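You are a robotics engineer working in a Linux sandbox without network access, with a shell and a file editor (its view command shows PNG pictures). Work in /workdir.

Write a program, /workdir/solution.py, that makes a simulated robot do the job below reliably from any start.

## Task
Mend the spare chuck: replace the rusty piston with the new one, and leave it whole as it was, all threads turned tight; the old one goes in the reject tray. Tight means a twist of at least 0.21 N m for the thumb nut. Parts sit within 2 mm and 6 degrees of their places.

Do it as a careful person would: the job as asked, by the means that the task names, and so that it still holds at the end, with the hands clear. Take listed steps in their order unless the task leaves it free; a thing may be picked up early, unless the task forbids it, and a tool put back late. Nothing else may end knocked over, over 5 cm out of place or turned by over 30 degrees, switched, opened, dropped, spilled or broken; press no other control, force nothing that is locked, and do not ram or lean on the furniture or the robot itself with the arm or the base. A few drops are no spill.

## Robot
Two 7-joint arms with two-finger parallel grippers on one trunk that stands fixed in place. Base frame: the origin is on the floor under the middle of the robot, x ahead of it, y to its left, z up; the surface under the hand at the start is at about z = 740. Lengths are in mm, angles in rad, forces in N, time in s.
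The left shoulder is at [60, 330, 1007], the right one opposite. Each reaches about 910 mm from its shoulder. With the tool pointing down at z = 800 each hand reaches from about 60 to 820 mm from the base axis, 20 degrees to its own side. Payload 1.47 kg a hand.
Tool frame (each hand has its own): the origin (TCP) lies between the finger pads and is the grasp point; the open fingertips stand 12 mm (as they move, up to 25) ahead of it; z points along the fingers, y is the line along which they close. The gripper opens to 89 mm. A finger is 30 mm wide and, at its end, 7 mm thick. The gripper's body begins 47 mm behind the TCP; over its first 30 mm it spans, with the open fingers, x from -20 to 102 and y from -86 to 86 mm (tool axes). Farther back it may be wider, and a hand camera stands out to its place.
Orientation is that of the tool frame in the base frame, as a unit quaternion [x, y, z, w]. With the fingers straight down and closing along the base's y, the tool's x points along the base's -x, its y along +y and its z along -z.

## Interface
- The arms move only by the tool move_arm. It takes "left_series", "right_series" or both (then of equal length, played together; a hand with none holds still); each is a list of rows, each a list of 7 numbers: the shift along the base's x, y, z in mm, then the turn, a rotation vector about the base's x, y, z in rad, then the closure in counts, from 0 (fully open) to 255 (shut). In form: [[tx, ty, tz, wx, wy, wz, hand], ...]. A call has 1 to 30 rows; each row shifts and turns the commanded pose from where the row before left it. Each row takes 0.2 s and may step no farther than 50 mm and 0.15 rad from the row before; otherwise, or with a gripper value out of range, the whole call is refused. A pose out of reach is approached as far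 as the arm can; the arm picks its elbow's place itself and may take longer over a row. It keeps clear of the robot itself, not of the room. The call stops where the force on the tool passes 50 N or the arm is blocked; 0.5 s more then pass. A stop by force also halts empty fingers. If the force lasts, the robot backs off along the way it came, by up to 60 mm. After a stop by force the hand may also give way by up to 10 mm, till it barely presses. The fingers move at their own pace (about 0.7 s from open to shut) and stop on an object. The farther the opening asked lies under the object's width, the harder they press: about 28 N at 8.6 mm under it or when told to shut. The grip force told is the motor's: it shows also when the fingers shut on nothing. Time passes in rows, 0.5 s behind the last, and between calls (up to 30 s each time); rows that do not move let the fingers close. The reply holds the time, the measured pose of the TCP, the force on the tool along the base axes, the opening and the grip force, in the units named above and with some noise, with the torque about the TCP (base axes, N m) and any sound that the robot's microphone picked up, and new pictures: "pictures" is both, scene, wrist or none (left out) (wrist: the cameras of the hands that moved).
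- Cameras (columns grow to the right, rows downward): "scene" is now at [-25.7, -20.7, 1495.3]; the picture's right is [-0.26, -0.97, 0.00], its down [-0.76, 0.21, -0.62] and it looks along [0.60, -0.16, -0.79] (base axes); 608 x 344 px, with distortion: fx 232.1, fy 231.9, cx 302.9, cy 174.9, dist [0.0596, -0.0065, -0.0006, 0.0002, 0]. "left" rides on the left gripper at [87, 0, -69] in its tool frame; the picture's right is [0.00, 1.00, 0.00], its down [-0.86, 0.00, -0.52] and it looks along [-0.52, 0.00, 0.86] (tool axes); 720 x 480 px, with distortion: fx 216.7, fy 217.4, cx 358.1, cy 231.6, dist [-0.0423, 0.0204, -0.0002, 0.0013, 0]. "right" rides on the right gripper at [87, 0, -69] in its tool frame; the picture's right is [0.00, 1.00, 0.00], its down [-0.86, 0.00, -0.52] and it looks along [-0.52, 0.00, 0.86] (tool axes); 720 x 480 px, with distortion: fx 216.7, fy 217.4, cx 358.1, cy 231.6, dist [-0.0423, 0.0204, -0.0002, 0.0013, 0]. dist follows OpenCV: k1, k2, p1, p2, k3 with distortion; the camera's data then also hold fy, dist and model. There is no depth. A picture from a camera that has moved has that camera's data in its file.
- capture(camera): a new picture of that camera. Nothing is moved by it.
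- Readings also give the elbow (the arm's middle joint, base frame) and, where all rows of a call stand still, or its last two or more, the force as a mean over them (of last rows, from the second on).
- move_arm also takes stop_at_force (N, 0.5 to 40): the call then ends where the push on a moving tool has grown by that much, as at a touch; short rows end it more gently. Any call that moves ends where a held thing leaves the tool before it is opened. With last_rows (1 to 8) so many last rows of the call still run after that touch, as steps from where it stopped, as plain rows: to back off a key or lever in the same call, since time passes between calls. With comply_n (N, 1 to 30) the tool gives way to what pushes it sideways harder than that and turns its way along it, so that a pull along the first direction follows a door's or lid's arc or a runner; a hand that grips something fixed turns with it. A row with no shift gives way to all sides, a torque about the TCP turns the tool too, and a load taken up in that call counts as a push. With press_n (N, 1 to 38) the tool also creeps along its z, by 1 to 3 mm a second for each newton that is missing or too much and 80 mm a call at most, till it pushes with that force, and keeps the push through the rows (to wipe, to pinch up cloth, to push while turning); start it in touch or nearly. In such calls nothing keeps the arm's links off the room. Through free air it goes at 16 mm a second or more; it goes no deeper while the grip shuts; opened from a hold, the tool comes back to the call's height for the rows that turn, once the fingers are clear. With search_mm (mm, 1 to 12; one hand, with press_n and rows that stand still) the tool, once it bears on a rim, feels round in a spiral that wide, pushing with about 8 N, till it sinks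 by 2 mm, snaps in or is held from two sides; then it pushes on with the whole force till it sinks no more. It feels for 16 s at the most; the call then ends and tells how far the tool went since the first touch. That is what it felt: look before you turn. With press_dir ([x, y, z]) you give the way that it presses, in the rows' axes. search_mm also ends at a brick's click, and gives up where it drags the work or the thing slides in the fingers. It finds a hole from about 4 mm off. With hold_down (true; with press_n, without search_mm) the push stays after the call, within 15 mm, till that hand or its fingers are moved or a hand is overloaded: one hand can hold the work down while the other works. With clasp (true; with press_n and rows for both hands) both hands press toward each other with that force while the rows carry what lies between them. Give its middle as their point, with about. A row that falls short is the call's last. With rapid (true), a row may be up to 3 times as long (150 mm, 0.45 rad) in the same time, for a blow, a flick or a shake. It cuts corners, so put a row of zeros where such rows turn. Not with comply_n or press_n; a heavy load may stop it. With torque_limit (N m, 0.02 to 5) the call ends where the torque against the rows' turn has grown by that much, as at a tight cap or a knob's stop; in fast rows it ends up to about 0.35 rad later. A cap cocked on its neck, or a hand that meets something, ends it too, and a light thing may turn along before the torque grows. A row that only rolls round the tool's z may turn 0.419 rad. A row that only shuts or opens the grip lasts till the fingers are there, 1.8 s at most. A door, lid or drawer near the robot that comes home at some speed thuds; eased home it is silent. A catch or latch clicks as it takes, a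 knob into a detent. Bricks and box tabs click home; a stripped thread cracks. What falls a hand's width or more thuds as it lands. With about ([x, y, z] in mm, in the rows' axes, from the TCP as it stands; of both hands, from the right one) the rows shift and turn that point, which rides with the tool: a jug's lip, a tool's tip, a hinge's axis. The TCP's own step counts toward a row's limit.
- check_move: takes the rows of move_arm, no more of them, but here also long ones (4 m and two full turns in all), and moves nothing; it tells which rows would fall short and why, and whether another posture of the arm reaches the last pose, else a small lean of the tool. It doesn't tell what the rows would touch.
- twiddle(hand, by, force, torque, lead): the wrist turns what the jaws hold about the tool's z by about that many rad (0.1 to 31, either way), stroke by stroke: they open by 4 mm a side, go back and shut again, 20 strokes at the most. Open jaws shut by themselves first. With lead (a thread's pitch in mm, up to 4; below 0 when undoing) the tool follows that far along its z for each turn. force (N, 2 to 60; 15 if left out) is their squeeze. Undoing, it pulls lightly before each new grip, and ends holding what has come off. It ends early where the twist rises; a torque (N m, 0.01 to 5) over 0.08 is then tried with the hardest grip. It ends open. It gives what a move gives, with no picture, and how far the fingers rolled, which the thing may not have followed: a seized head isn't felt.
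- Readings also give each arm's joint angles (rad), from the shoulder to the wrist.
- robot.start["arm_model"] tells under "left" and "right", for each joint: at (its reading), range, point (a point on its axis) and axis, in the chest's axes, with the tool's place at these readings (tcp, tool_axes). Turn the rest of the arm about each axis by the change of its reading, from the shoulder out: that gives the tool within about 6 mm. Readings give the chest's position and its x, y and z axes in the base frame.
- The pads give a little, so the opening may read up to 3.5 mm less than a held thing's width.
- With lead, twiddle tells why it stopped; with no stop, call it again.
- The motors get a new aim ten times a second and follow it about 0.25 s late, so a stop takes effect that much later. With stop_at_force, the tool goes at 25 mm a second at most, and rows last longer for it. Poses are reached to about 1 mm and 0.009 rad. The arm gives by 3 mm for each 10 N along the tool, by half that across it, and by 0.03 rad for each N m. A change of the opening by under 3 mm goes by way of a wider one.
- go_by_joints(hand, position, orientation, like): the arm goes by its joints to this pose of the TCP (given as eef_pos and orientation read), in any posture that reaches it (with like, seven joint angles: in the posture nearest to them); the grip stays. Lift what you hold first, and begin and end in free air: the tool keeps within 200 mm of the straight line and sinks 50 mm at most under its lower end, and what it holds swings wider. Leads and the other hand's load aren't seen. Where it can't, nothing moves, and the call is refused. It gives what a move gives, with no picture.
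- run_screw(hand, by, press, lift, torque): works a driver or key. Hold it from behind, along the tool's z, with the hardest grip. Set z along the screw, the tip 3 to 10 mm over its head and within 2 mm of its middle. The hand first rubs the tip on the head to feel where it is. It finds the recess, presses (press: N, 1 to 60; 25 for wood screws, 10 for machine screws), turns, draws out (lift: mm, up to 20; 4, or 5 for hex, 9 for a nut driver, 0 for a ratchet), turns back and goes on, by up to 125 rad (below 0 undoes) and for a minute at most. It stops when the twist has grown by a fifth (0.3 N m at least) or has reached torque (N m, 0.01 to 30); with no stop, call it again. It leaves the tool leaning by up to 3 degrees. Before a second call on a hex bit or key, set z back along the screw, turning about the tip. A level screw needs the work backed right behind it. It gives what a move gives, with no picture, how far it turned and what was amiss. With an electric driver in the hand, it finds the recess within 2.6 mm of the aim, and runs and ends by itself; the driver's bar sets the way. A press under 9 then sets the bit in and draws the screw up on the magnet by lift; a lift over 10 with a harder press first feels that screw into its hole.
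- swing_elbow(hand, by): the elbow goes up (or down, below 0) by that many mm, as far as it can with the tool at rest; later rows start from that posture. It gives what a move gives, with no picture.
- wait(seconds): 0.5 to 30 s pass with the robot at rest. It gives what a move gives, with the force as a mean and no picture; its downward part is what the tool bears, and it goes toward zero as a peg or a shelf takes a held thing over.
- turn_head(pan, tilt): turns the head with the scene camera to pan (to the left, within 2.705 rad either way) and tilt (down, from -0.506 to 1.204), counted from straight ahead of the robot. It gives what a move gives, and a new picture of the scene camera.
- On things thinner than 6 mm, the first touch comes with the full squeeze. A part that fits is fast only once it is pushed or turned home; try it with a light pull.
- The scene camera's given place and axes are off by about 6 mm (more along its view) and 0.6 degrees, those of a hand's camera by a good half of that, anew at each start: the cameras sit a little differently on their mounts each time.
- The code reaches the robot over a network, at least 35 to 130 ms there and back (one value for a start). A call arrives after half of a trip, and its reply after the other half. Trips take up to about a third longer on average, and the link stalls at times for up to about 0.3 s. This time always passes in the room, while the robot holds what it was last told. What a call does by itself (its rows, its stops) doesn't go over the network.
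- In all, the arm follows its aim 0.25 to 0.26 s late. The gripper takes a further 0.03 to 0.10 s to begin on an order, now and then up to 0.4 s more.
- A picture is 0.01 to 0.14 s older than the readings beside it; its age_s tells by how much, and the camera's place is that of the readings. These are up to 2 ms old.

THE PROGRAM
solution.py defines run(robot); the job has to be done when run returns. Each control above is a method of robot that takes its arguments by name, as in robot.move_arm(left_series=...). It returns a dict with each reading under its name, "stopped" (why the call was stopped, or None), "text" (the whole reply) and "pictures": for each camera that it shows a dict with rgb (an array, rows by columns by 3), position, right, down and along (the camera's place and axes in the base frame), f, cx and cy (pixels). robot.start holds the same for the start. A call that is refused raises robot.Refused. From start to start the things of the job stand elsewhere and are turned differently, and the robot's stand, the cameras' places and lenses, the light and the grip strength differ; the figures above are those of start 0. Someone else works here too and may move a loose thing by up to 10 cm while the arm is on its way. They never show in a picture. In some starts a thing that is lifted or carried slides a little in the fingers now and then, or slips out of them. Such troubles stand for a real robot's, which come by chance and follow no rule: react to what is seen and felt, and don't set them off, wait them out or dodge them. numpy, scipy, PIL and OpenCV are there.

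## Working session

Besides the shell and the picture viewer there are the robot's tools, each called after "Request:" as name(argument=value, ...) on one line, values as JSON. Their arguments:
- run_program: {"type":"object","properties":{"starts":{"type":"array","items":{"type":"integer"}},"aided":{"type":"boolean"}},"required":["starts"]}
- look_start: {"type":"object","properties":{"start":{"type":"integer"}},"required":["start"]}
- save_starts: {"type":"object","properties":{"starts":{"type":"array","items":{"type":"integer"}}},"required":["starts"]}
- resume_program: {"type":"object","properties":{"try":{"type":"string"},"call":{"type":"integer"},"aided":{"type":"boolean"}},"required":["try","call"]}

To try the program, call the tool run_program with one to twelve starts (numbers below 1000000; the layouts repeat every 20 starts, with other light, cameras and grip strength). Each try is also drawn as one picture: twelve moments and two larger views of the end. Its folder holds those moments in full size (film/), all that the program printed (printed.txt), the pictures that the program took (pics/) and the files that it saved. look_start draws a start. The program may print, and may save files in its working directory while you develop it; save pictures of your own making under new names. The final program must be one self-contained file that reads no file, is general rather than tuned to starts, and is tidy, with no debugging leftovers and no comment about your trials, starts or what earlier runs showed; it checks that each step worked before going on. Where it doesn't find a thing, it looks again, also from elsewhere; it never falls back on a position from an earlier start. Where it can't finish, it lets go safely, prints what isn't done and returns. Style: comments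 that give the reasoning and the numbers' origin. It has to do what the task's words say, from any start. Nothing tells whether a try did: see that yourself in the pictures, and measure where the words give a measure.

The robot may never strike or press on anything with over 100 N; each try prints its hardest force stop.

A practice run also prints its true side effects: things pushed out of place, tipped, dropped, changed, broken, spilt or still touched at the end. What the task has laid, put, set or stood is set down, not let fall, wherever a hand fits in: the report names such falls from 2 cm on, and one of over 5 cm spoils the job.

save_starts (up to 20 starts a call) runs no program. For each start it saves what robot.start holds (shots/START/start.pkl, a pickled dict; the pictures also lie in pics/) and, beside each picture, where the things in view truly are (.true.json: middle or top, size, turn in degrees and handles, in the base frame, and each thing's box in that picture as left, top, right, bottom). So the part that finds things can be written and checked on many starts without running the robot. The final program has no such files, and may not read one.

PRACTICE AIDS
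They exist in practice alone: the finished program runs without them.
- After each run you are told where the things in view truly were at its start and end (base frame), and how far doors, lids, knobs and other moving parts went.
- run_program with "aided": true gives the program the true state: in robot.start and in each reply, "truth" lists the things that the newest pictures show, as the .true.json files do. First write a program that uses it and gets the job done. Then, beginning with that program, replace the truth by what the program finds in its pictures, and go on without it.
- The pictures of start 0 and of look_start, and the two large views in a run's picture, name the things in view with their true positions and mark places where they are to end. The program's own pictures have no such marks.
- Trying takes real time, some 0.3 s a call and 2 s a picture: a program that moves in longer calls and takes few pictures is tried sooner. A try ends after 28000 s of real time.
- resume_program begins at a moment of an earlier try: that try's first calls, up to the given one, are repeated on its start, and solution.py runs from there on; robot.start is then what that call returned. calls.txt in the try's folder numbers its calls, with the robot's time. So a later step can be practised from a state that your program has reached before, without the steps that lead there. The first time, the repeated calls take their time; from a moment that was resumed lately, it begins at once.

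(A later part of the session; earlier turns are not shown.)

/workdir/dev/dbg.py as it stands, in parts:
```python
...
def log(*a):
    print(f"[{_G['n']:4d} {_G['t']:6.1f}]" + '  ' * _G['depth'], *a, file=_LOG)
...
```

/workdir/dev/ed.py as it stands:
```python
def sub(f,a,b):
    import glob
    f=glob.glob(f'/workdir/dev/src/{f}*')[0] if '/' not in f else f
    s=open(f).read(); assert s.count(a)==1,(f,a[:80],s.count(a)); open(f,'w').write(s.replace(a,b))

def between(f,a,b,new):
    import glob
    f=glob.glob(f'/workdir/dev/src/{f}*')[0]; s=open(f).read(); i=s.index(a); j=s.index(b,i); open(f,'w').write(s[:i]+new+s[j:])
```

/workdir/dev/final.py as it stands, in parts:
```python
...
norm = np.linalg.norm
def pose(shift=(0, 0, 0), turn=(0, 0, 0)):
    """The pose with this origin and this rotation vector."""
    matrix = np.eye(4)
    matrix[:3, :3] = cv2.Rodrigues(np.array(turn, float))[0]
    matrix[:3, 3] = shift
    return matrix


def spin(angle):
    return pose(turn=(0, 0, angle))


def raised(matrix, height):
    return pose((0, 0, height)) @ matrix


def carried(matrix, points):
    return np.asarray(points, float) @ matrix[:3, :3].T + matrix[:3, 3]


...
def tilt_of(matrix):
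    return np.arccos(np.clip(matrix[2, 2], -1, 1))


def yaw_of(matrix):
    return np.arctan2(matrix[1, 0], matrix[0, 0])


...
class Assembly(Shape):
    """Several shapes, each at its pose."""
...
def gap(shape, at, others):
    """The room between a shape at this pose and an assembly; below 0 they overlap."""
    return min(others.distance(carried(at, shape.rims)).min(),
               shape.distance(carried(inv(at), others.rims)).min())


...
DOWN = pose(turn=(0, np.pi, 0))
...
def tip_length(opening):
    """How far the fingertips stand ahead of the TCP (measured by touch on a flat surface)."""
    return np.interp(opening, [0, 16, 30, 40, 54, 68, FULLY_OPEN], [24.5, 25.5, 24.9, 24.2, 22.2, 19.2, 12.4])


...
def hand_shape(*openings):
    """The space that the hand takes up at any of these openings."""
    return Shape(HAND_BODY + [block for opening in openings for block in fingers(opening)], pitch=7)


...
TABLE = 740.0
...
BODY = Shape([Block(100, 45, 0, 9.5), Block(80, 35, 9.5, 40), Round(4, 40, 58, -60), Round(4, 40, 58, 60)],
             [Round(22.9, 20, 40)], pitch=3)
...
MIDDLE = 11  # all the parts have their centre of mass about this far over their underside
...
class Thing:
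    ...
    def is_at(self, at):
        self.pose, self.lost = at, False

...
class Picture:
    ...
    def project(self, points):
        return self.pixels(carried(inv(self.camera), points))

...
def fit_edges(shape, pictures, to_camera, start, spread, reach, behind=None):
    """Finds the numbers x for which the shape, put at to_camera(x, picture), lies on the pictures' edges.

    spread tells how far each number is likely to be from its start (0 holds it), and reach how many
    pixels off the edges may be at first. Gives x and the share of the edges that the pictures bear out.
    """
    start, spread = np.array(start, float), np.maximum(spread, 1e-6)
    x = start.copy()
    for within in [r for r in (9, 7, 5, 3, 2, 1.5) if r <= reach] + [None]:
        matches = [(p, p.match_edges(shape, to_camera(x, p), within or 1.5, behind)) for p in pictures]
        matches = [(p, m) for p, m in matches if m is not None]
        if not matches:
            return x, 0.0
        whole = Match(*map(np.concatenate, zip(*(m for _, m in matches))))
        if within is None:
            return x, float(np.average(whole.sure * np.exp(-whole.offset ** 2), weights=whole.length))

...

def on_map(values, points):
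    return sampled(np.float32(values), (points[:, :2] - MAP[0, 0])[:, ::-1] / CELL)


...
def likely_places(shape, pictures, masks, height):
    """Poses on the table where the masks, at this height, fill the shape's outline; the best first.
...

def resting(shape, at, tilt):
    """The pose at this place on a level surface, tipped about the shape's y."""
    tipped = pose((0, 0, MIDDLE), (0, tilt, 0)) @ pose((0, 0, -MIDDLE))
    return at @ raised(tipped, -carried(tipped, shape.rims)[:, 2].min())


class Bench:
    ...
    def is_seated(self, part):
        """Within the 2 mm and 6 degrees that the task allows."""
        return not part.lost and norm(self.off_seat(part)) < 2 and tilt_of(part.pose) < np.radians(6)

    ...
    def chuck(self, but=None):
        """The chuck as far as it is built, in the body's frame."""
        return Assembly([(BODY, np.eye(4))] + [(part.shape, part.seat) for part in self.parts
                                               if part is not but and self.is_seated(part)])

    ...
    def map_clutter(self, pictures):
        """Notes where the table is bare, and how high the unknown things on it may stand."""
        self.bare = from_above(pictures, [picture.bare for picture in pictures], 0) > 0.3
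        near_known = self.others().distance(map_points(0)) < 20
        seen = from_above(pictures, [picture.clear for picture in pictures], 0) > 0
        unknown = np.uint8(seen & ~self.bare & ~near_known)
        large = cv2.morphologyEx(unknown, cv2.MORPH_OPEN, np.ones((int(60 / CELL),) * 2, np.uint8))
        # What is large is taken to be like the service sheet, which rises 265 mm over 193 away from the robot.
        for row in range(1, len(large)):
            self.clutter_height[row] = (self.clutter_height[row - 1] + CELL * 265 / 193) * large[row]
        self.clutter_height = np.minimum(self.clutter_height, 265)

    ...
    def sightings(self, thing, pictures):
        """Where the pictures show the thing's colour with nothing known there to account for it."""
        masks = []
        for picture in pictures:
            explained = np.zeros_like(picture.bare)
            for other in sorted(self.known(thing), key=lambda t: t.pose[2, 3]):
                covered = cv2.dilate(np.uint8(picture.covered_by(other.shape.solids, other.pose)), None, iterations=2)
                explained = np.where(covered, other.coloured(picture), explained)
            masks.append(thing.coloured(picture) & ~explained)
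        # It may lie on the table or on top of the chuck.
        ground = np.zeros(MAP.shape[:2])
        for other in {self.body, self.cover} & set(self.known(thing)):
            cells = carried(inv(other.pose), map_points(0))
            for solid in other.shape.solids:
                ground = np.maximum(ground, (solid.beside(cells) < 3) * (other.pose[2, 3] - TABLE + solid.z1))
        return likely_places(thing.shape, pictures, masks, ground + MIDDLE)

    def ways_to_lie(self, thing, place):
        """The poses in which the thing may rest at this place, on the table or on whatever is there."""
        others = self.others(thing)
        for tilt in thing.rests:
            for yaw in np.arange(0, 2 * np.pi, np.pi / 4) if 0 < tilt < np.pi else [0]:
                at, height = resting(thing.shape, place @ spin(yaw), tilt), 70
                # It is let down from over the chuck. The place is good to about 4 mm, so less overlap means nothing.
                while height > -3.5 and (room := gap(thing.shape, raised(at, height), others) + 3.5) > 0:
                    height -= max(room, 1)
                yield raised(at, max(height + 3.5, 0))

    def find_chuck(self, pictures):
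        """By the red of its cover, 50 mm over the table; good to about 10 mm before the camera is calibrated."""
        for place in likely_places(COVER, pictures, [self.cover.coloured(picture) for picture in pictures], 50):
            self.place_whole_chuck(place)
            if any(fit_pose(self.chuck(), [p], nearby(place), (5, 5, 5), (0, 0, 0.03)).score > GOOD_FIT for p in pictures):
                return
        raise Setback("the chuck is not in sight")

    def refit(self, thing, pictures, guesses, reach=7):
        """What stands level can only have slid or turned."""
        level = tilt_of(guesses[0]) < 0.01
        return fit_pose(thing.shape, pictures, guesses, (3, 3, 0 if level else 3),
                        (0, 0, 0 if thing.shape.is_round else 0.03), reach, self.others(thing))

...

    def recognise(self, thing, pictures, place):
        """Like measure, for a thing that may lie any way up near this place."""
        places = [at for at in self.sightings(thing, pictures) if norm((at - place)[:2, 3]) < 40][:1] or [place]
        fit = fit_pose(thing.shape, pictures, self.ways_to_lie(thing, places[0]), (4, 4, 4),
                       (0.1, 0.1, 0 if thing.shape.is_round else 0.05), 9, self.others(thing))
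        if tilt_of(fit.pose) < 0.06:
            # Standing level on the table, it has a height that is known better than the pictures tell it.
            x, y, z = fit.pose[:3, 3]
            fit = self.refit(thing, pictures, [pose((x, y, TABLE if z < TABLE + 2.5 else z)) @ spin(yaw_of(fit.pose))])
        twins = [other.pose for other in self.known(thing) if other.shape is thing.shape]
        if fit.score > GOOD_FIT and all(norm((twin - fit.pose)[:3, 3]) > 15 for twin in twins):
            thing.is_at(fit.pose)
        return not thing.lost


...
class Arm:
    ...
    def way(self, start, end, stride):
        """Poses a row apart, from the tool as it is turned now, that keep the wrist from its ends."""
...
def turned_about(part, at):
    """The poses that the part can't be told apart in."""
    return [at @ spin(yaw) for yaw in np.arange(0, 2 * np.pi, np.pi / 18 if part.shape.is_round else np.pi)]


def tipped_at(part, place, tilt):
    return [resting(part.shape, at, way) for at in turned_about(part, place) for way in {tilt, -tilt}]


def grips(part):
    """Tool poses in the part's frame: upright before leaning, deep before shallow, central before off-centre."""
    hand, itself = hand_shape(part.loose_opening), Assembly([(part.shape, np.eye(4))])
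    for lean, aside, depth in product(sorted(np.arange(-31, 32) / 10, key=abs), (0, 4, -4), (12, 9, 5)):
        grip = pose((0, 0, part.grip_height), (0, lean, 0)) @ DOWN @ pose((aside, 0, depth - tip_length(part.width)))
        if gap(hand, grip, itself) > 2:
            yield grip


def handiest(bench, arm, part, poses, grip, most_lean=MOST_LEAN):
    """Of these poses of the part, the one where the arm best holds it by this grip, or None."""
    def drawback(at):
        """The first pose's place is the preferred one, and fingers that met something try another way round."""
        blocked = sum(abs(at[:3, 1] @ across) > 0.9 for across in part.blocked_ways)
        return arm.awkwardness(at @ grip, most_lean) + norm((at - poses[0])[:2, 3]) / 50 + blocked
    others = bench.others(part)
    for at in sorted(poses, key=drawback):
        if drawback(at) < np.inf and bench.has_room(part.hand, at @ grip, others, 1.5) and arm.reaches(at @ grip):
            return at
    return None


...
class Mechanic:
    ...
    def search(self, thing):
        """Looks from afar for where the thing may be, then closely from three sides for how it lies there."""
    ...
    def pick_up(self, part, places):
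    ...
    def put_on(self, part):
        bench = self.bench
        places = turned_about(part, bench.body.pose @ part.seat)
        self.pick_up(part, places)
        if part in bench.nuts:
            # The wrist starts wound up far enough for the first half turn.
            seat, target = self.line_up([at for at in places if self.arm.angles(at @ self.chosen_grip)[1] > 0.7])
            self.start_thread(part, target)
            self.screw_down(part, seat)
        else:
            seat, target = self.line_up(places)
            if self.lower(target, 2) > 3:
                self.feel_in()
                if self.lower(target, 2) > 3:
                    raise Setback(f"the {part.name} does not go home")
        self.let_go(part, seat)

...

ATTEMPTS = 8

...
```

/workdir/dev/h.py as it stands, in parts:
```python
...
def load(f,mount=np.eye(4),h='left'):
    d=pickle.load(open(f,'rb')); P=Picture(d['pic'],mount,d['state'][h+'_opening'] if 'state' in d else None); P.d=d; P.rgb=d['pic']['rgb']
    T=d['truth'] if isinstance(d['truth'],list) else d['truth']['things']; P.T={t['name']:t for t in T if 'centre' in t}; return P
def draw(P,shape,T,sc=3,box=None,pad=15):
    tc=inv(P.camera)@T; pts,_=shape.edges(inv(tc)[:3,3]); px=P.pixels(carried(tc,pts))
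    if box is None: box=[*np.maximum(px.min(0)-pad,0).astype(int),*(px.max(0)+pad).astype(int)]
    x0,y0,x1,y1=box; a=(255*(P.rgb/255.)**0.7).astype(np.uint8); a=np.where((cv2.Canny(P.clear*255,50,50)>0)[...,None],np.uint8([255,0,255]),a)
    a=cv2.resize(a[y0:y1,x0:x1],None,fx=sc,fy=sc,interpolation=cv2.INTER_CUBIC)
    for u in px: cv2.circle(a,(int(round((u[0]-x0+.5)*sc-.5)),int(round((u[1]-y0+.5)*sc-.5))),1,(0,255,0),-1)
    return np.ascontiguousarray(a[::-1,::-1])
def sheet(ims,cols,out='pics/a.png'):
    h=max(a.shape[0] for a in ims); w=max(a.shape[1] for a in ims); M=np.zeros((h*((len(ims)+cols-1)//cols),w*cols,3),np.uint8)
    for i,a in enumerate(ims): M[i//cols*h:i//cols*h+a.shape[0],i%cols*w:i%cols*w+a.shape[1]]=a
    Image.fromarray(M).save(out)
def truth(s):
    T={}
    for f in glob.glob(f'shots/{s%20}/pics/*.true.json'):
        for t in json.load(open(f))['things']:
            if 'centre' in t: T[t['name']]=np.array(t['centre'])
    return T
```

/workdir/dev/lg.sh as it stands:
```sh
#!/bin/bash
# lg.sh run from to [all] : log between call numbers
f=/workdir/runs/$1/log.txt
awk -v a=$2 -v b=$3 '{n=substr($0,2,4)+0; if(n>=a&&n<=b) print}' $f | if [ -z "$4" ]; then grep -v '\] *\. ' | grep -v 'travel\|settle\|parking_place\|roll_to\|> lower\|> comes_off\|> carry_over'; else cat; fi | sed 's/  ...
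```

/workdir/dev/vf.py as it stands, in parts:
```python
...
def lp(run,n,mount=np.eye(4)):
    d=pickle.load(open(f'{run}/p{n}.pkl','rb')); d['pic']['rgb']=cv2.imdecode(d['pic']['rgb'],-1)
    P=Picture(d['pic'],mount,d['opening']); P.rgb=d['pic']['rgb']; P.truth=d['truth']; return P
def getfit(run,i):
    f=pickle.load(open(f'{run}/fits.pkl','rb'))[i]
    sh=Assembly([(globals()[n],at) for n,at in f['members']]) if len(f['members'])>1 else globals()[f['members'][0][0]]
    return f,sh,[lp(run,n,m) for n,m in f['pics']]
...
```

```bash
cd /workdir && W=200 dev/lg.sh 017_start11 88 104 all | grep -v "'pictures'" | cut -c1-200; echo; W=220 dev/lg.sh 017_start19 131 135 all
```

```text
[ 88 194.6] > travel (611.3,-10.6,860.0 tilt 180.0 yaw 94.3)
[ 89 197.3] . l 10 [ 0. -0.78 0.1 0. -0.01 2.2 ] -> [611.4, -10.9, 860.9] F [0.1, 0.0, 0.2] M [-0.01, 0.0, -0.01] op 89.0 0.0 J7 2.15 [ 0.6 0.7 -0.1] 
[ 90 198.3] < sightings thumb nut [pic22,pic23,pic24] = [(260.0,-95.0,740.0 tilt 0.0 yaw 0.0),(260.0,-292.5,740.0 tilt 0.0 yaw 0.0),(607.5,-10.0,740.0 tilt 0.0 yaw 0.0),..8] 
[ 90 198.3] FIT23 NUT 1 [pic22,pic23,pic24] 18 score 0.37 (602.1,-16.4,802.8 tilt 51.6 yaw 45.0) moved [-5.41 -6.39 13.82] | thumb nut err [-1.8 -2. 1.8] tilt 0
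[ 90 198.3] < recognise thumb nut [pic22,pic23,pic24] (611.3,-10.6,740.0 tilt 0.0 yaw 0.0) = False cpu 1.5
[ 90 198.3] > travel (680.5,186.9,880.0 tilt 180.0 yaw 113.1)
[ 91 202.2] . l 9 [ 69.15 197.74 19.3 0. 0. 0.32] -> [680.3, 186.9, 879.1] F [-0.2, 0.1, -0.8] M [-0.01, -0.01, -0.01] op 89.0 0.0 J7 2.108 [ 0.4 0.7 -0.2] 
[ 92 203.2] > travel (670.5,186.9,885.0 tilt 180.0 yaw -13.2)
[ 93 206.3] . l 11 [-9.85 0.74 5.5 0.01 0.01 -2.2 ] -> [670.5, 187.4, 885.3] F [0.5, 0.1, -1.0] M [-0.01, -0.01, -0.02] op 89.0 0.0 J7 0.047 [0.1 0.6 0.1] 
[ 94 207.3] > travel (700.5,186.9,870.0 tilt 180.0 yaw -138.6)
[ 95 210.9] . l 11 [ 29.75 -0.36 -15.8 -0.01 0.01 -2.19] -> [701.8, 186.8, 870.3] F [0.7, 0.2, 0.0] M [0.0, -0.02, 0.02] op 89.0 0.2 J7 -2.023 [-0.1 0.8 0.5] 
[ 96 212.7] < sightings thumb nut [pic25,pic26,pic27] = [(602.5,-20.0,740.0 tilt 0.0 yaw 0.0),(557.5,-82.5,740.0 tilt 0.0 yaw 0.0),(835.0,167.5,740.0 tilt 0.0 yaw 0.0),..8] 
[ 96 212.7] FIT24 NUT 1 [pic25,pic26,pic27] 18 score 0.25 (740.4,179.5,753.6 tilt 57.7 yaw 0.8) moved [-12.07 -0.47 13.64] | leaflet err [ -32.6 78. -114.3] tilt 0
[ 96 212.7] < recognise thumb nut [pic25,pic26,pic27] (752.5,180.0,740.0 tilt 0.0 yaw 0.0) = False cpu 1.5
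[ 96 212.7] > travel (694.6,127.1,865.0 tilt 180.0 yaw -143.8)
[ 97 215.8] . l 5 [ -5.62 -59.52 -4.1 0. -0. -0.09] -> [695.1, 127.3, 865.8] F [-0.2, -0.6, -0.2] M [-0.01, 0.01, -0.02] op 89.0 0.1 J7 -2.018 [0. 0.8 0.5] 
[ 98 216.9] > travel (664.6,127.1,880.0 tilt 180.0 yaw -18.6)
[ 99 220.4] . l 13 [-30.52 -0.32 14.1 0. -0.01 2.18] -> [664.2, 127.8, 880.5] F [0.2, 0.6, -0.2] M [0.02, 0.0, 0.01] op 89.0 0.2 J7 0.061 [0.2 0.7 0.2] 
[ 100 221.4] > travel (694.6,127.1,865.0 tilt 180.0 yaw 108.3)
[ 101 224.2] . l 10 [ 30.48 -0.52 -15.2 -0.01 -0.01 2.22] -> [694.9, 126.5, 864.2] F [0.6, 0.6, -0.5] M [0.02, -0.03, 0.01] op 89.0 0.0 J7 2.117 [ 0.5 0.8 -0.2] 
[ 102 225.2] < sightings thumb nut [pic28,pic29,pic30] = [(600.0,-20.0,740.0 tilt 0.0 yaw 0.0),(737.5,327.5,740.0 tilt 0.0 yaw 0.0),(270.0,-290.0,740.0 tilt 0.0 yaw 0.0),..8] 
[ 102 225.2] FIT25 NUT 1 [pic28,pic29,pic30] 18 score 0.25 (724.4,96.4,753.1 tilt 60.9 yaw 1.4) moved [-13.12 1.41 13.1 ] | leaflet err [ -51.4 -6.1 -115.3] tilt 0
[ 102 225.2] < recognise thumb nut [pic28,pic29,pic30] (735.0,117.5,740.0 tilt 0.0 yaw 0.0) = False 
[ 102 225.2] > travel (421.3,319.4,980.0 tilt 180.0 yaw -142.1)
[ 103 232.4] . l 25 [-273.5 192.92 115.7 -0. 0.01 -4.37] -> [421.5, 320.1, 979.7] F [0.2, -0.4, -0.8] M [-0.04, -0.01, 0.0] op 89.0 0.1 J7 -2.62 [-0.5 -0.4 0.4] 
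[ 104 233.4] > travel (421.3,59.4,980.0 tilt 180.0 yaw -177.2)

[ 131 276.6] . l 1 [ 0.33 0.7 0.21 -0. 0. 0. ] -> [609.8, 50.7, 803.5] F [0.3, -1.0, 0.2] M [0.03, -0.01, -0.04] op 68.6 0.0 J7 1.941 [ 0.7 0.7 -0.2] 
[ 132 277.8] . l 1 [0. 0. 0. 0. 0. 0.] -> [609.7, 50.7, 803.7] F [-0.04, -0.1, 0.24] M [0.18, -0.09, 0.07] op 53.7 28.2 J7 1.934 [ 0.6 0.7 -0.2] 
[ 133 278.8] . l 2 [0. 0. 0. 0. 0. 0.] {'pictures': 'wrist'} -> [609.7, 50.7, 803.7] F [-0.67, 0.15, 0.76] M [0.18, 0.08, 0.02] op 53.7 28.0 J7 1.934 [ 0.6 0.7 -0.2] 
[ 133 278.8] FIT36 COVER 1 [pic20] 1 score 0.53 (609.6,50.4,780.0 tilt 0.0 yaw -89.7) moved [ 0.04 -0.48 -0. ] | chuck cov err [-0.4 0.4 0.3] tilt 0
[ 134 281.4] . l 8 [ 0. 0. 30. 0. 0. 0.] {'stop_at_force': 20} -> [610.3, 50.8, 835.3] F [-0.6, -0.4, -0.9] M [-0.01, 0.0, 0.0] op 42.3 0.1 J7 1.941 [ 0.7 0.6 -0.2] stopped in row 8 (left hand): the held thing left the t
[ 135 282.8] . l 4 [0. 0. 0. 0. 0. 0.] -> [610.2, 50.7, 835.1] F [0.34, -0.22, -0.05] M [-0.01, -0.01, 0.03] op 42.3 0.1 J7 1.941 [ 0.7 0.6 -0.2] 
[ 135 282.8] SETBACK the cover slipped out of the fingers
[ 135 282.8] > recover 
```

```bash
cd /workdir && W=200 dev/lg.sh 017_start4 349 363 | grep -v sightings; W=200 dev/lg.sh 017_start18 378 392 | grep -v sightings;  echo; W=200 dev/lg.sh 017_start8 330 352 | grep -v sightings; W=200 dev/lg.sh 017_start8 412 415; echo;  W=200 dev/lg.sh 017_start10 385 452 | grep -v sightings
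```

```text
[ 349 613.5] SETBACK the thumb nut slipped out of the fingers
[ 349 613.5] > recover 
[ 351 615.7] > search thumb nut
[ 363 638.4] FIT100 NUT 1 [pic59,pic60,pic61] 18 score 0.66 (469.4,149.0,759.6 tilt 177.4 yaw -180.0) moved [-0.56 -0.97 19.57] | thumb nut err [0.8 0.7 1. ] tilt 180
[ 363 638.4] < recognise thumb nut [pic59,pic60,pic61] (470.0,147.5,740.0 tilt 0.0 yaw 0.0) = True cpu 1.5
[ 363 638.4] > put_on thumb nut
[ 363 638.4] > pick_up thumb nut [(560.6,160.0,790.0 tilt 0.0 yaw 90.1)..36]
[ 363 638.4] SETBACK no hand can get at the thumb nut
[ 363 638.4] > recover 
[ 378 643.3] SETBACK the thumb nut slipped out of the fingers
[ 378 643.3] > recover 
[ 380 645.4] > search thumb nut
[ 392 665.5] FIT113 NUT 1 [pic64,pic65,pic66] 18 score 0.66 (494.7,54.8,758.7 tilt 177.6 yaw -180.0) moved [-0.3 -0.17 18.75] | thumb nut err [0.1 0.8 0.2] tilt 180
[ 392 665.5] < recognise thumb nut [pic64,pic65,pic66] (495.0,55.0,740.0 tilt 0.0 yaw 0.0) = True cpu 1.7
[ 392 665.5] > put_on thumb nut
[ 392 665.5] > pick_up thumb nut [(609.7,60.7,790.0 tilt 0.0 yaw 89.9)..36]
[ 392 665.5] SETBACK no hand can get at the thumb nut
[ 392 665.5] > recover 

[ 330 619.3] < lower = 0.205 
[ 330 619.3] > let_go cover (610.5,150.7,780.0 tilt 0.0 yaw -90.0)
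[ 334 624.0] FIT102 COVER 1 [pic69] 1 score 0.65 (610.7,150.4,780.0 tilt 0.0 yaw -90.0) moved [ 0.31 0.22 -0. ] | chuck cov err [0.7 0.4 0.3] tilt 0
[ 334 624.0] > put_on thumb nut
[ 334 624.0] > pick_up thumb nut [(610.5,90.6,790.0 tilt 0.0 yaw 90.1)..36]
[ 334 624.0] < choose_grip [left,right] thumb nut [(610.5,90.6,790.0 tilt 0.0 yaw 90.1)..36] = [left,(499.5,120.6,740.0 tilt 0.0 yaw -79.9),(-0.0,0.0,28.9 tilt 180.0 yaw 180.0)] 
[ 334 624.0] > square_up 
[ 336 627.0] FIT103 NUT 1 [pic70] 1 score 0.05 (501.2,120.6,740.0 tilt 0.0 yaw -79.9) moved [0.29 1.69 0. ] | thumb nut err [16.2 9.6 0.5] tilt 0
[ 336 627.0] SETBACK the thumb nut is not where it was expected
[ 336 627.0] > recover 
[ 338 628.8] > search thumb nut
[ 350 652.4] FIT104 NUT 1 [pic74,pic75,pic76] 18 score 0.62 (487.0,110.9,739.9 tilt 3.2 yaw 0.0) moved [ 2. 0.94 -0.07] | thumb nut err [1.5 0.2 0.5] tilt 0
[ 350 652.4] FIT105 NUT 1 [pic74,pic75,pic76] 1 score 0.60 (485.8,111.7,740.0 tilt 0.0 yaw 0.0) moved [-1.17 0.76 0. ] | thumb nut err [0.8 0.7 0.5] tilt 0
[ 350 652.4] < recognise thumb nut [pic74,pic75,pic76] (487.5,112.5,740.0 tilt 0.0 yaw 0.0) = True cpu 1.6
[ 350 652.4] > put_on thumb nut
[ 350 652.4] > pick_up thumb nut [(610.5,90.6,790.0 tilt 0.0 yaw 90.1)..36]
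[ 350 652.4] < choose_grip [left,right] thumb nut [(610.5,90.6,790.0 tilt 0.0 yaw 90.1)..36] = [left,(485.8,111.7,740.0 tilt 0.0 yaw -80.0),(-0.0,0.0,28.9 tilt 180.0 yaw 180.0)] 
[ 350 652.4] > square_up 
[ 352 656.6] FIT106 NUT 1 [pic77] 1 score 0.61 (485.5,111.8,740.0 tilt 0.0 yaw -80.0) moved [-0.17 -0.33 -0. ] | thumb nut err [0.5 0.8 0.5] tilt 0
[ 412 767.9] FIT114 NUT 1 [pic80] 1 score 0.63 (610.4,90.6,790.0 tilt 0.0 yaw -80.0) moved [ 0.17 -0.24 -0. ] | thumb nut err [0.4 0.6 0.6] tilt 0
[ 412 767.9] > put_on thumb nut
[ 412 767.9] > pick_up thumb nut [(610.4,210.6,790.0 tilt 0.0 yaw 90.1)..36]
[ 412 767.9] < choose_grip [left,right] thumb nut [(610.4,210.6,790.0 tilt 0.0 yaw 90.1)..36] = [left,(509.9,191.6,740.0 tilt 0.0 yaw -69.9),(-0.0,0.0,28.9 tilt 180.0 yaw 180.0)] 
[ 412 767.9] > square_up 
[ 414 772.0] FIT115 NUT 1 [pic81] 1 score 0.09 (510.4,192.6,740.0 tilt 0.0 yaw -69.9) moved [-0.78 0.78 -0. ] | thumb nut err [19.4 0.6 0.5] tilt 0
[ 414 772.0] SETBACK the thumb nut is not where it was expected
[ 414 772.0] > recover 

[ 385 667.5] SETBACK the thumb nut slipped out of the fingers
[ 385 667.5] > recover 
[ 387 669.6] > search thumb nut
[ 399 692.4] FIT104 NUT 1 [pic67,pic68,pic69] 18 score 0.66 (477.4,142.9,745.4 tilt 52.9 yaw 179.8) moved [ 9.89 -4.57 5.39] | thumb nut err [ 1.4 -0.1 -0.8] tilt 50
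[ 399 692.4] < recognise thumb nut [pic67,pic68,pic69] (470.0,147.5,740.0 tilt 0.0 yaw 0.0) = True 
[ 399 692.4] > put_on thumb nut
[ 399 692.4] > pick_up thumb nut [(560.8,159.3,790.0 tilt 0.0 yaw 90.1)..36]
[ 400 692.4] < choose_grip [left,right] thumb nut [(560.8,159.3,790.0 tilt 0.0 yaw 90.1)..36] = [left,(477.4,142.9,745.4 tilt 52.9 yaw 163.9),(-9.7,0.0,30.8 tilt 162.8 yaw 180.0)] 
[ 400 692.4] > square_up 
[ 402 699.8] FIT105 NUT 1 [pic70] 1 score 0.68 (477.0,143.5,744.6 tilt 52.9 yaw 163.9) moved [ 0.96 -0.43 0.04] | thumb nut err [ 0.9 0.5 -1.6] tilt 50
[ 409 709.3] FIT106 NUT 1 [pic71] 1 score 0.64 (476.8,143.6,746.7 tilt 52.9 yaw 163.9) moved [-1.49 0.13 1.37] | thumb nut err [ 0.7 -0.5 0.4] tilt 51
[ 409 709.3] > line_up [(560.8,159.3,790.0 tilt 0.0 yaw -149.9)..14]
[ 409 709.3] SETBACK the thumb nut needs another grip
[ 409 709.3] > recover 
[ 409 709.3] > park 
[ 411 715.2] SETBACK the thumb nut slipped out of the fingers
[ 411 715.2] > recover 
[ 413 717.6] > search thumb nut
[ 425 740.6] FIT107 NUT 1 [pic75,pic76,pic77] 18 score 0.65 (441.8,78.6,739.5 tilt 3.0 yaw 0.0) moved [ 1.77 1.12 -0.5 ] | thumb nut err [ 2.3 -1.3 0. ] tilt 0
[ 425 740.6] FIT108 NUT 1 [pic75,pic76,pic77] 1 score 0.63 (440.5,78.9,740.0 tilt 0.0 yaw 0.0) moved [-1.23 0.24 -0. ] | thumb nut err [ 1.5 -1.1 0.5] tilt 0
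[ 425 740.6] < recognise thumb nut [pic75,pic76,pic77] (442.5,77.5,740.0 tilt 0.0 yaw 0.0) = True cpu 1.6
[ 425 740.6] > put_on thumb nut
[ 425 740.6] > pick_up thumb nut [(560.8,159.3,790.0 tilt 0.0 yaw 90.1)..36]
[ 425 740.6] < choose_grip [left,right] thumb nut [(560.8,159.3,790.0 tilt 0.0 yaw 90.1)..36] = [left,(440.5,78.9,740.0 tilt 0.0 yaw -90.0),(-0.0,0.0,28.9 tilt 180.0 yaw 180.0)] 
[ 425 740.6] > square_up 
[ 429 749.5] FIT109 NUT 1 [pic78] 1 score 0.65 (440.4,79.6,740.0 tilt 0.0 yaw -90.0) moved [-0.76 -0.19 -0. ] | thumb nut err [ 1.4 -0.4 0.5] tilt 0
[ 436 759.0] SETBACK the fingers did not close on the thumb nut
[ 436 759.0] > recover 
[ 438 762.2] > search thumb nut
[ 450 785.0] FIT110 NUT 1 [pic82,pic83,pic84] 18 score 0.61 (437.8,150.8,739.6 tilt 3.4 yaw 0.0) moved [ 0.3 0.76 -0.43] | thumb nut err [ 1.3 -1. 0.1] tilt 0
[ 450 785.0] FIT111 NUT 1 [pic82,pic83,pic84] 1 score 0.59 (436.5,151.3,740.0 tilt 0.0 yaw 0.0) moved [-1.32 0.54 -0. ] | thumb nut err [ 0.5 -0.7 0.5] tilt 0
[ 450 785.0] < recognise thumb nut [pic82,pic83,pic84] (437.5,152.5,740.0 tilt 0.0 yaw 0.0) = True cpu 1.6
[ 450 785.0] > put_on thumb nut
[ 450 785.0] > pick_up thumb nut [(560.8,159.3,790.0 tilt 0.0 yaw 90.1)..36]
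[ 450 785.0] < choose_grip [left,right] thumb nut [(560.8,159.3,790.0 tilt 0.0 yaw 90.1)..36] = [left,(436.5,151.3,740.0 tilt 0.0 yaw -80.0),(-0.0,0.0,28.9 tilt 180.0 yaw 180.0)] 
[ 450 785.0] > square_up 
```

```bash
cd /workdir && cat > dev/t25.py <<'E'
import sys; sys.argv=['x']
exec(open('dev/vf.py').read().split("if __name__")[0])
ims=[]
for n in (4,5):
    P=lp('runs/017_start11',n); T=P.truth if isinstance(P.truth,list) else P.truth['things']; t=[t for t in T if t['name']=='leaflet'][0]
    at=pose((*t['centre'][:2],740))@spin(np.radians(t['yaw']+90)); a=P.rgb.copy()
    for run,col in ((193,(255,0,0)),(134,(0,0,255))):
        c=np.array([(-96.5,-210,0),(-96.5,210,0),(-96.5+run,210,265),(-96.5+run,-210,265),(-96.5,-210,0)])
        pts=np.vstack([np.linspace(c[i],c[i+1],30) for i in range(4)])
        cv2.polylines(a,[np.int32(P.project(carried(at,pts)).round())],False,col,1)
    ims.append(a)
sheet(ims,2)
E
python3 dev/t25.py
```

```text
(no output)
```

View /workdir/pics/a.png

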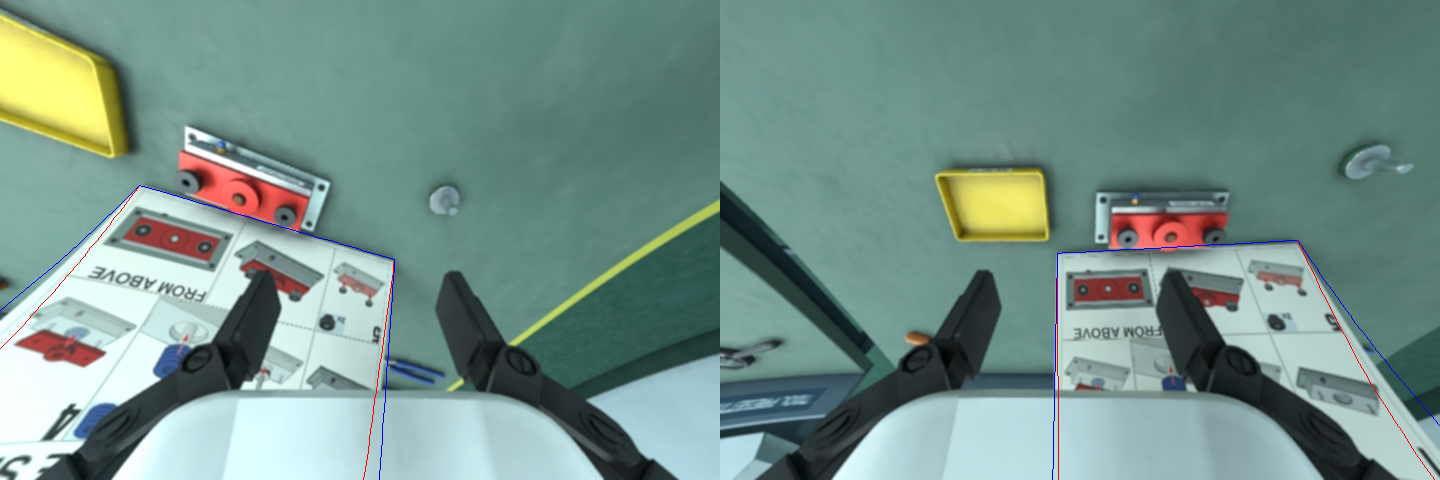

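```bash
cd /workdir && python3 - <<'E'
exec(open('dev/ed.py').read())
sub('30','''which rises 265 mm over 193 away from the robot.''','''which leans away from the robot, 265 mm up over 130.''')
sub('30','''CELL * 265 / 193''','''CELL * 265 / 130''')
sub('30','''        return likely_places(thing.shape, pictures, masks, ground + MIDDLE)
''','''        return [at for at in likely_places(thing.shape, pictures, masks, ground + MIDDLE)
                if on_map(self.clutter_height, at[None, :, 3]) < 60]
''')
between('30','    def ways_to_lie(','    def find_chuck(','''    def let_down(self, shape, at, ground):
        """Lowers a shape from over the chuck. Its place is good to about 4 mm, so less overlap means nothing."""
        height = 70
        while height > -3.5 and (room := gap(shape, raised(at, height), ground) + 3.5) > 0:
            height -= max(room, 1)
        return raised(at, max(height + 3.5, 0))

    def ways_to_lie(self, thing, place):
        """The poses in which the thing may rest at this place: on whatever is there, or part way into its seat."""
        others = self.others(thing)
        for tilt in thing.rests:
            for yaw in AROUND if 0 < tilt < np.pi else [0]:
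                yield self.let_down(thing.shape, resting(thing.shape, place @ spin(yaw), (0, tilt, 0)), others)
        if thing in self.parts and norm((self.body.pose @ thing.seat - place)[:2, 3]) < 25:
            for height in np.arange(0, thing.entry - thing.seat[2, 3] + 1, 4):
                yield raised(self.body.pose @ thing.seat, height)

    def ways_to_lean(self, thing, place):
        """Poses at all kinds of tilts, for a thing that is propped up or caught on something."""
        ground = Assembly([(BODY, self.body.pose)])
        for tilt, yaw in product((0.2, 0.5, 0.9, 1.3), AROUND):
            turn = tilt * np.array([np.cos(yaw), np.sin(yaw), 0])
            at = self.let_down(thing.shape, resting(thing.shape, place, turn), ground)
            yield from (raised(at, height) for height in (0, 10, 20))

''')
sub('30','''def resting(shape, at, tilt):
    """The pose at this place on a level surface, tipped about the shape's y."""
    tipped = pose((0, 0, MIDDLE), (0, tilt, 0)) @''','''def resting(shape, at, turn):
    """The pose at this place on a level surface, tipped by this turn about the shape's own axes."""
    tipped = pose((0, 0, MIDDLE), turn) @''')
sub('50','resting(part.shape, at, way) for at in turned_about(part, place) for way','resting(part.shape, at, (0, way, 0)) for at in turned_about(part, place) for way')
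sub('30','''def on_map(''','''AROUND = np.arange(8) * np.pi / 4


def on_map(''')
between('30','    def recognise(','        twins =','''    def recognise(self, thing, pictures, place):
        """Like measure, for a thing that may lie any way up near this place."""
        place = next((at for at in self.sightings(thing, pictures) if norm((at - place)[:2, 3]) < 40), place)
        others, turn = self.others(thing), (0.15, 0.15, 0 if thing.shape.is_round else 0.1)
        fit = fit_pose(thing.shape, pictures, self.ways_to_lie(thing, place), (4, 4, 4), turn, 9, others)
        if fit.score < 0.5 and gap(thing.shape, place, others) < 15:
            fit = fit_pose(thing.shape, pictures, [fit.pose, *self.ways_to_lean(thing, place)], (8, 8, 8), turn, 18, others)
        for rest in (0, np.pi):
            if abs(tilt_of(fit.pose) - rest) * thing.shape.radius < 1.5:
                # Level on the table, it has a height that is known better than the pictures tell it.
                level = resting(thing.shape, pose((*fit.pose[:2, 3], TABLE)) @ spin(yaw_of(fit.pose)), (0, rest, 0))
                height = fit.pose[2, 3] - level[2, 3]
                fit = self.refit(thing, pictures, [raised(level, height) if height > 2.5 else level])
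''')
sub('30','''        level = tilt_of(guesses[0]) < 0.01''','''        level = np.sin(tilt_of(guesses[0])) < 0.01''')
sub('20','for r in (9, 7, 5, 3, 2, 1.5)','for r in (18, 13, 9, 7, 5, 3, 2, 1.5)')
between('50','def grips(','def handiest(','''def grips(part):
    """Tool poses in the part's frame. Upright, deep and central ones come first, those by the pads' corners last."""
    hand, itself = hand_shape(part.loose_opening), Assembly([(part.shape, np.eye(4))])
    holds = [*product((0, 4, -4), (12, 9, 5)), (8, 4), (-8, 4), (11, 3), (-11, 3)]
    for lean, (aside, depth) in sorted(product(np.arange(-31, 32) / 10, holds),
                                       key=lambda way: 20 * abs(way[0]) + abs(way[1][0]) - way[1][1] / 2):
        grip = pose((0, 0, part.grip_height), (0, lean, 0)) @ DOWN @ pose((aside, 0, depth - tip_length(part.width)))
        if gap(hand, grip, itself) > 2:
            yield grip


''')
sub('60','''        places = turned_about(part, bench.body.pose @ part.seat)
        self.pick_up(part, places)
''','''        if bench.is_seated(part) and part not in bench.nuts:
            return
        places = turned_about(part, bench.body.pose @ part.seat)
        self.pick_up(part, places)
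''')
sub('70','ATTEMPTS = 8','ATTEMPTS = 12')
E
cat > dev/t26.py <<'E'
# offline recognition: t26.py run part pic0 seated,parts ...
import sys; args=sys.argv[1:]; sys.argv=['x']
exec(open('dev/vf.py').read().split("if __name__")[0])
def rebuild(run,fit):
    F=pickle.load(open(run+'/fits.pkl','rb')); f,sh,Ps=getfit(run,fit)
    import re
    l=[l for l in open(run+'/log.txt') if '< calibrate' in l][-1]; m=re.search(r'fit \S+ \((\S+),(\S+),740.0 tilt \S+ yaw (\S+)\)',l)
    b=Bench(); b.body.is_at(pose((float(m[1]),float(m[2]),740))@spin(np.radians(float(m[3]))))
    b.tray.is_at(pose((-25,-250,0))@b.body.pose)
    return b,f,Ps
ims=[]
for a in args:
    run,fit,name,seated=a.split(':'); run='runs/'+run; b,f,Ps=rebuild(run,int(fit))
    get=lambda n: b.nuts[int(n[3])] if n.startswith('nut') else getattr(b,n)
    for n in filter(None,seated.split(',')): get(n).is_at(b.body.pose@get(n).seat)
    th=get(name); place=pose((*carried(f['guess'],(0,0,MIDDLE))[:2],740))@spin(yaw_of(f['guess']) if name=='cover' else 0); t=time.process_time()
    _f=fit_pose; sc=[]
    def fit_pose(*a,**k):
        r=_f(*a,**k); sc.append(r); return r
    ok=b.recognise(th,Ps,place); fit_pose=_f; at=sc[-1].pose
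    T=Ps[-1].truth; T=[t for t in (T if isinstance(T,list) else T['things']) if 'centre' in t and th.name in t['name']]; c=carried(at,(0,0,th.shape.height/2))
    tt=min(T,key=lambda t:norm(t['centre']-c)) if T else dict(centre=0,tilt=None)
    print(a,ok,[round(r.score,2) for r in sc],'err',c-tt['centre'],'tilt',round(np.degrees(tilt_of(at))),tt['tilt'],'seated',ok and b.is_seated(th),f'{time.process_time()-t:.0f}s')
    for P in Ps[::2]:
        im=draw(P,th.shape,at,3,pad=35); k=min(1,380/max(im.shape[:2])); ims.append(cv2.resize(im,None,fx=k,fy=k,interpolation=cv2.INTER_AREA))
if ims: sheet(ims,min(4,len(ims)))
E
for s in 3 14 15 19 11; do grep -A30 'SETBACK' runs/017_start$s/log.txt | grep -m1 'FIT' | cut -c1-60; grep  'FIT.*pic.*,pic.*,pic' runs/017_start$s/log.txt | sed -n 3p | cut -c1-60; done
```

```text
[ 268  474.2]     FIT84 COVER 1 [pic44,pic45,pic46] 1 score 
[ 268  474.2]     FIT84 COVER 1 [pic44,pic45,pic46] 1 score 
[ 249  452.7]     FIT84 COVER 1 [pic44,pic45,pic46] 1 score 
[ 249  452.7]     FIT84 COVER 1 [pic44,pic45,pic46] 1 score 
[ 263  481.7]     FIT84 COVER 1 [pic44,pic45,pic46] 1 score 
[ 263  481.7]     FIT84 COVER 1 [pic44,pic45,pic46] 1 score 
[ 149  309.0]     FIT37 COVER 1 [pic24,pic25,pic26] 1 score 
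[ 149  309.0]     FIT37 COVER 1 [pic24,pic25,pic26] 1 score 
[  78  174.8]     FIT21 NUT 1 [pic16,pic17,pic18] 18 score 0
[  78  174.8]     FIT21 NUT 1 [pic16,pic17,pic18] 18 score 0
```

```bash
cd /workdir && python3 dev/t26.py 017_start3:84:cover:new,spring 017_start14:84:cover:new,spring 017_start19:37:cover:rusty,spring 017_start11:21:nut0:rusty,spring,cover,nut1 017_start4:100:nut1:new,spring,cover,nut0 017_start18:113:nut1:new,spring,cover,nut0 014_start1:38:spring:rusty 014_start1:39:spring:rusty 014_start1:38:rusty:
```

```text
017_start3:84:cover:new,spring True [0.69, 0.68] err [ 0.04 -0.57 -0.15] tilt 0 0 seated True 1s
017_start14:84:cover:new,spring True [0.75, 0.74] err [0.68 0.34 0.46] tilt 0 0 seated True 1s
017_start19:37:cover:rusty,spring True [0.64, 0.64] err [0.69 0.75 0.24] tilt 0 0 seated True 1s
017_start11:21:nut0:rusty,spring,cover,nut1 True [0.6, 0.58] err [ 0.5  -0.41  0.25] tilt 0 0 seated False 1s
017_start4:100:nut1:new,spring,cover,nut0 True [0.66, 0.64] err [0.61 0.82 0.55] tilt 180 180 seated False 1s
017_start18:113:nut1:new,spring,cover,nut0 True [0.66, 0.66] err [-0.01  0.73  0.55] tilt 180 180 seated False 1s
014_start1:38:spring:rusty True [0.31, 0.67] err [0.27 0.51 0.41] tilt 38 37 seated False 6s
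014_start1:39:spring:rusty True [0.3, 0.65] err [0.15 0.5  0.54] tilt 38 37 seated False 6s
014_start1:38:rusty: False [0.31, 0.32] err [10.84 -0.16 -2.13] tilt 9 37 seated False 8s
```

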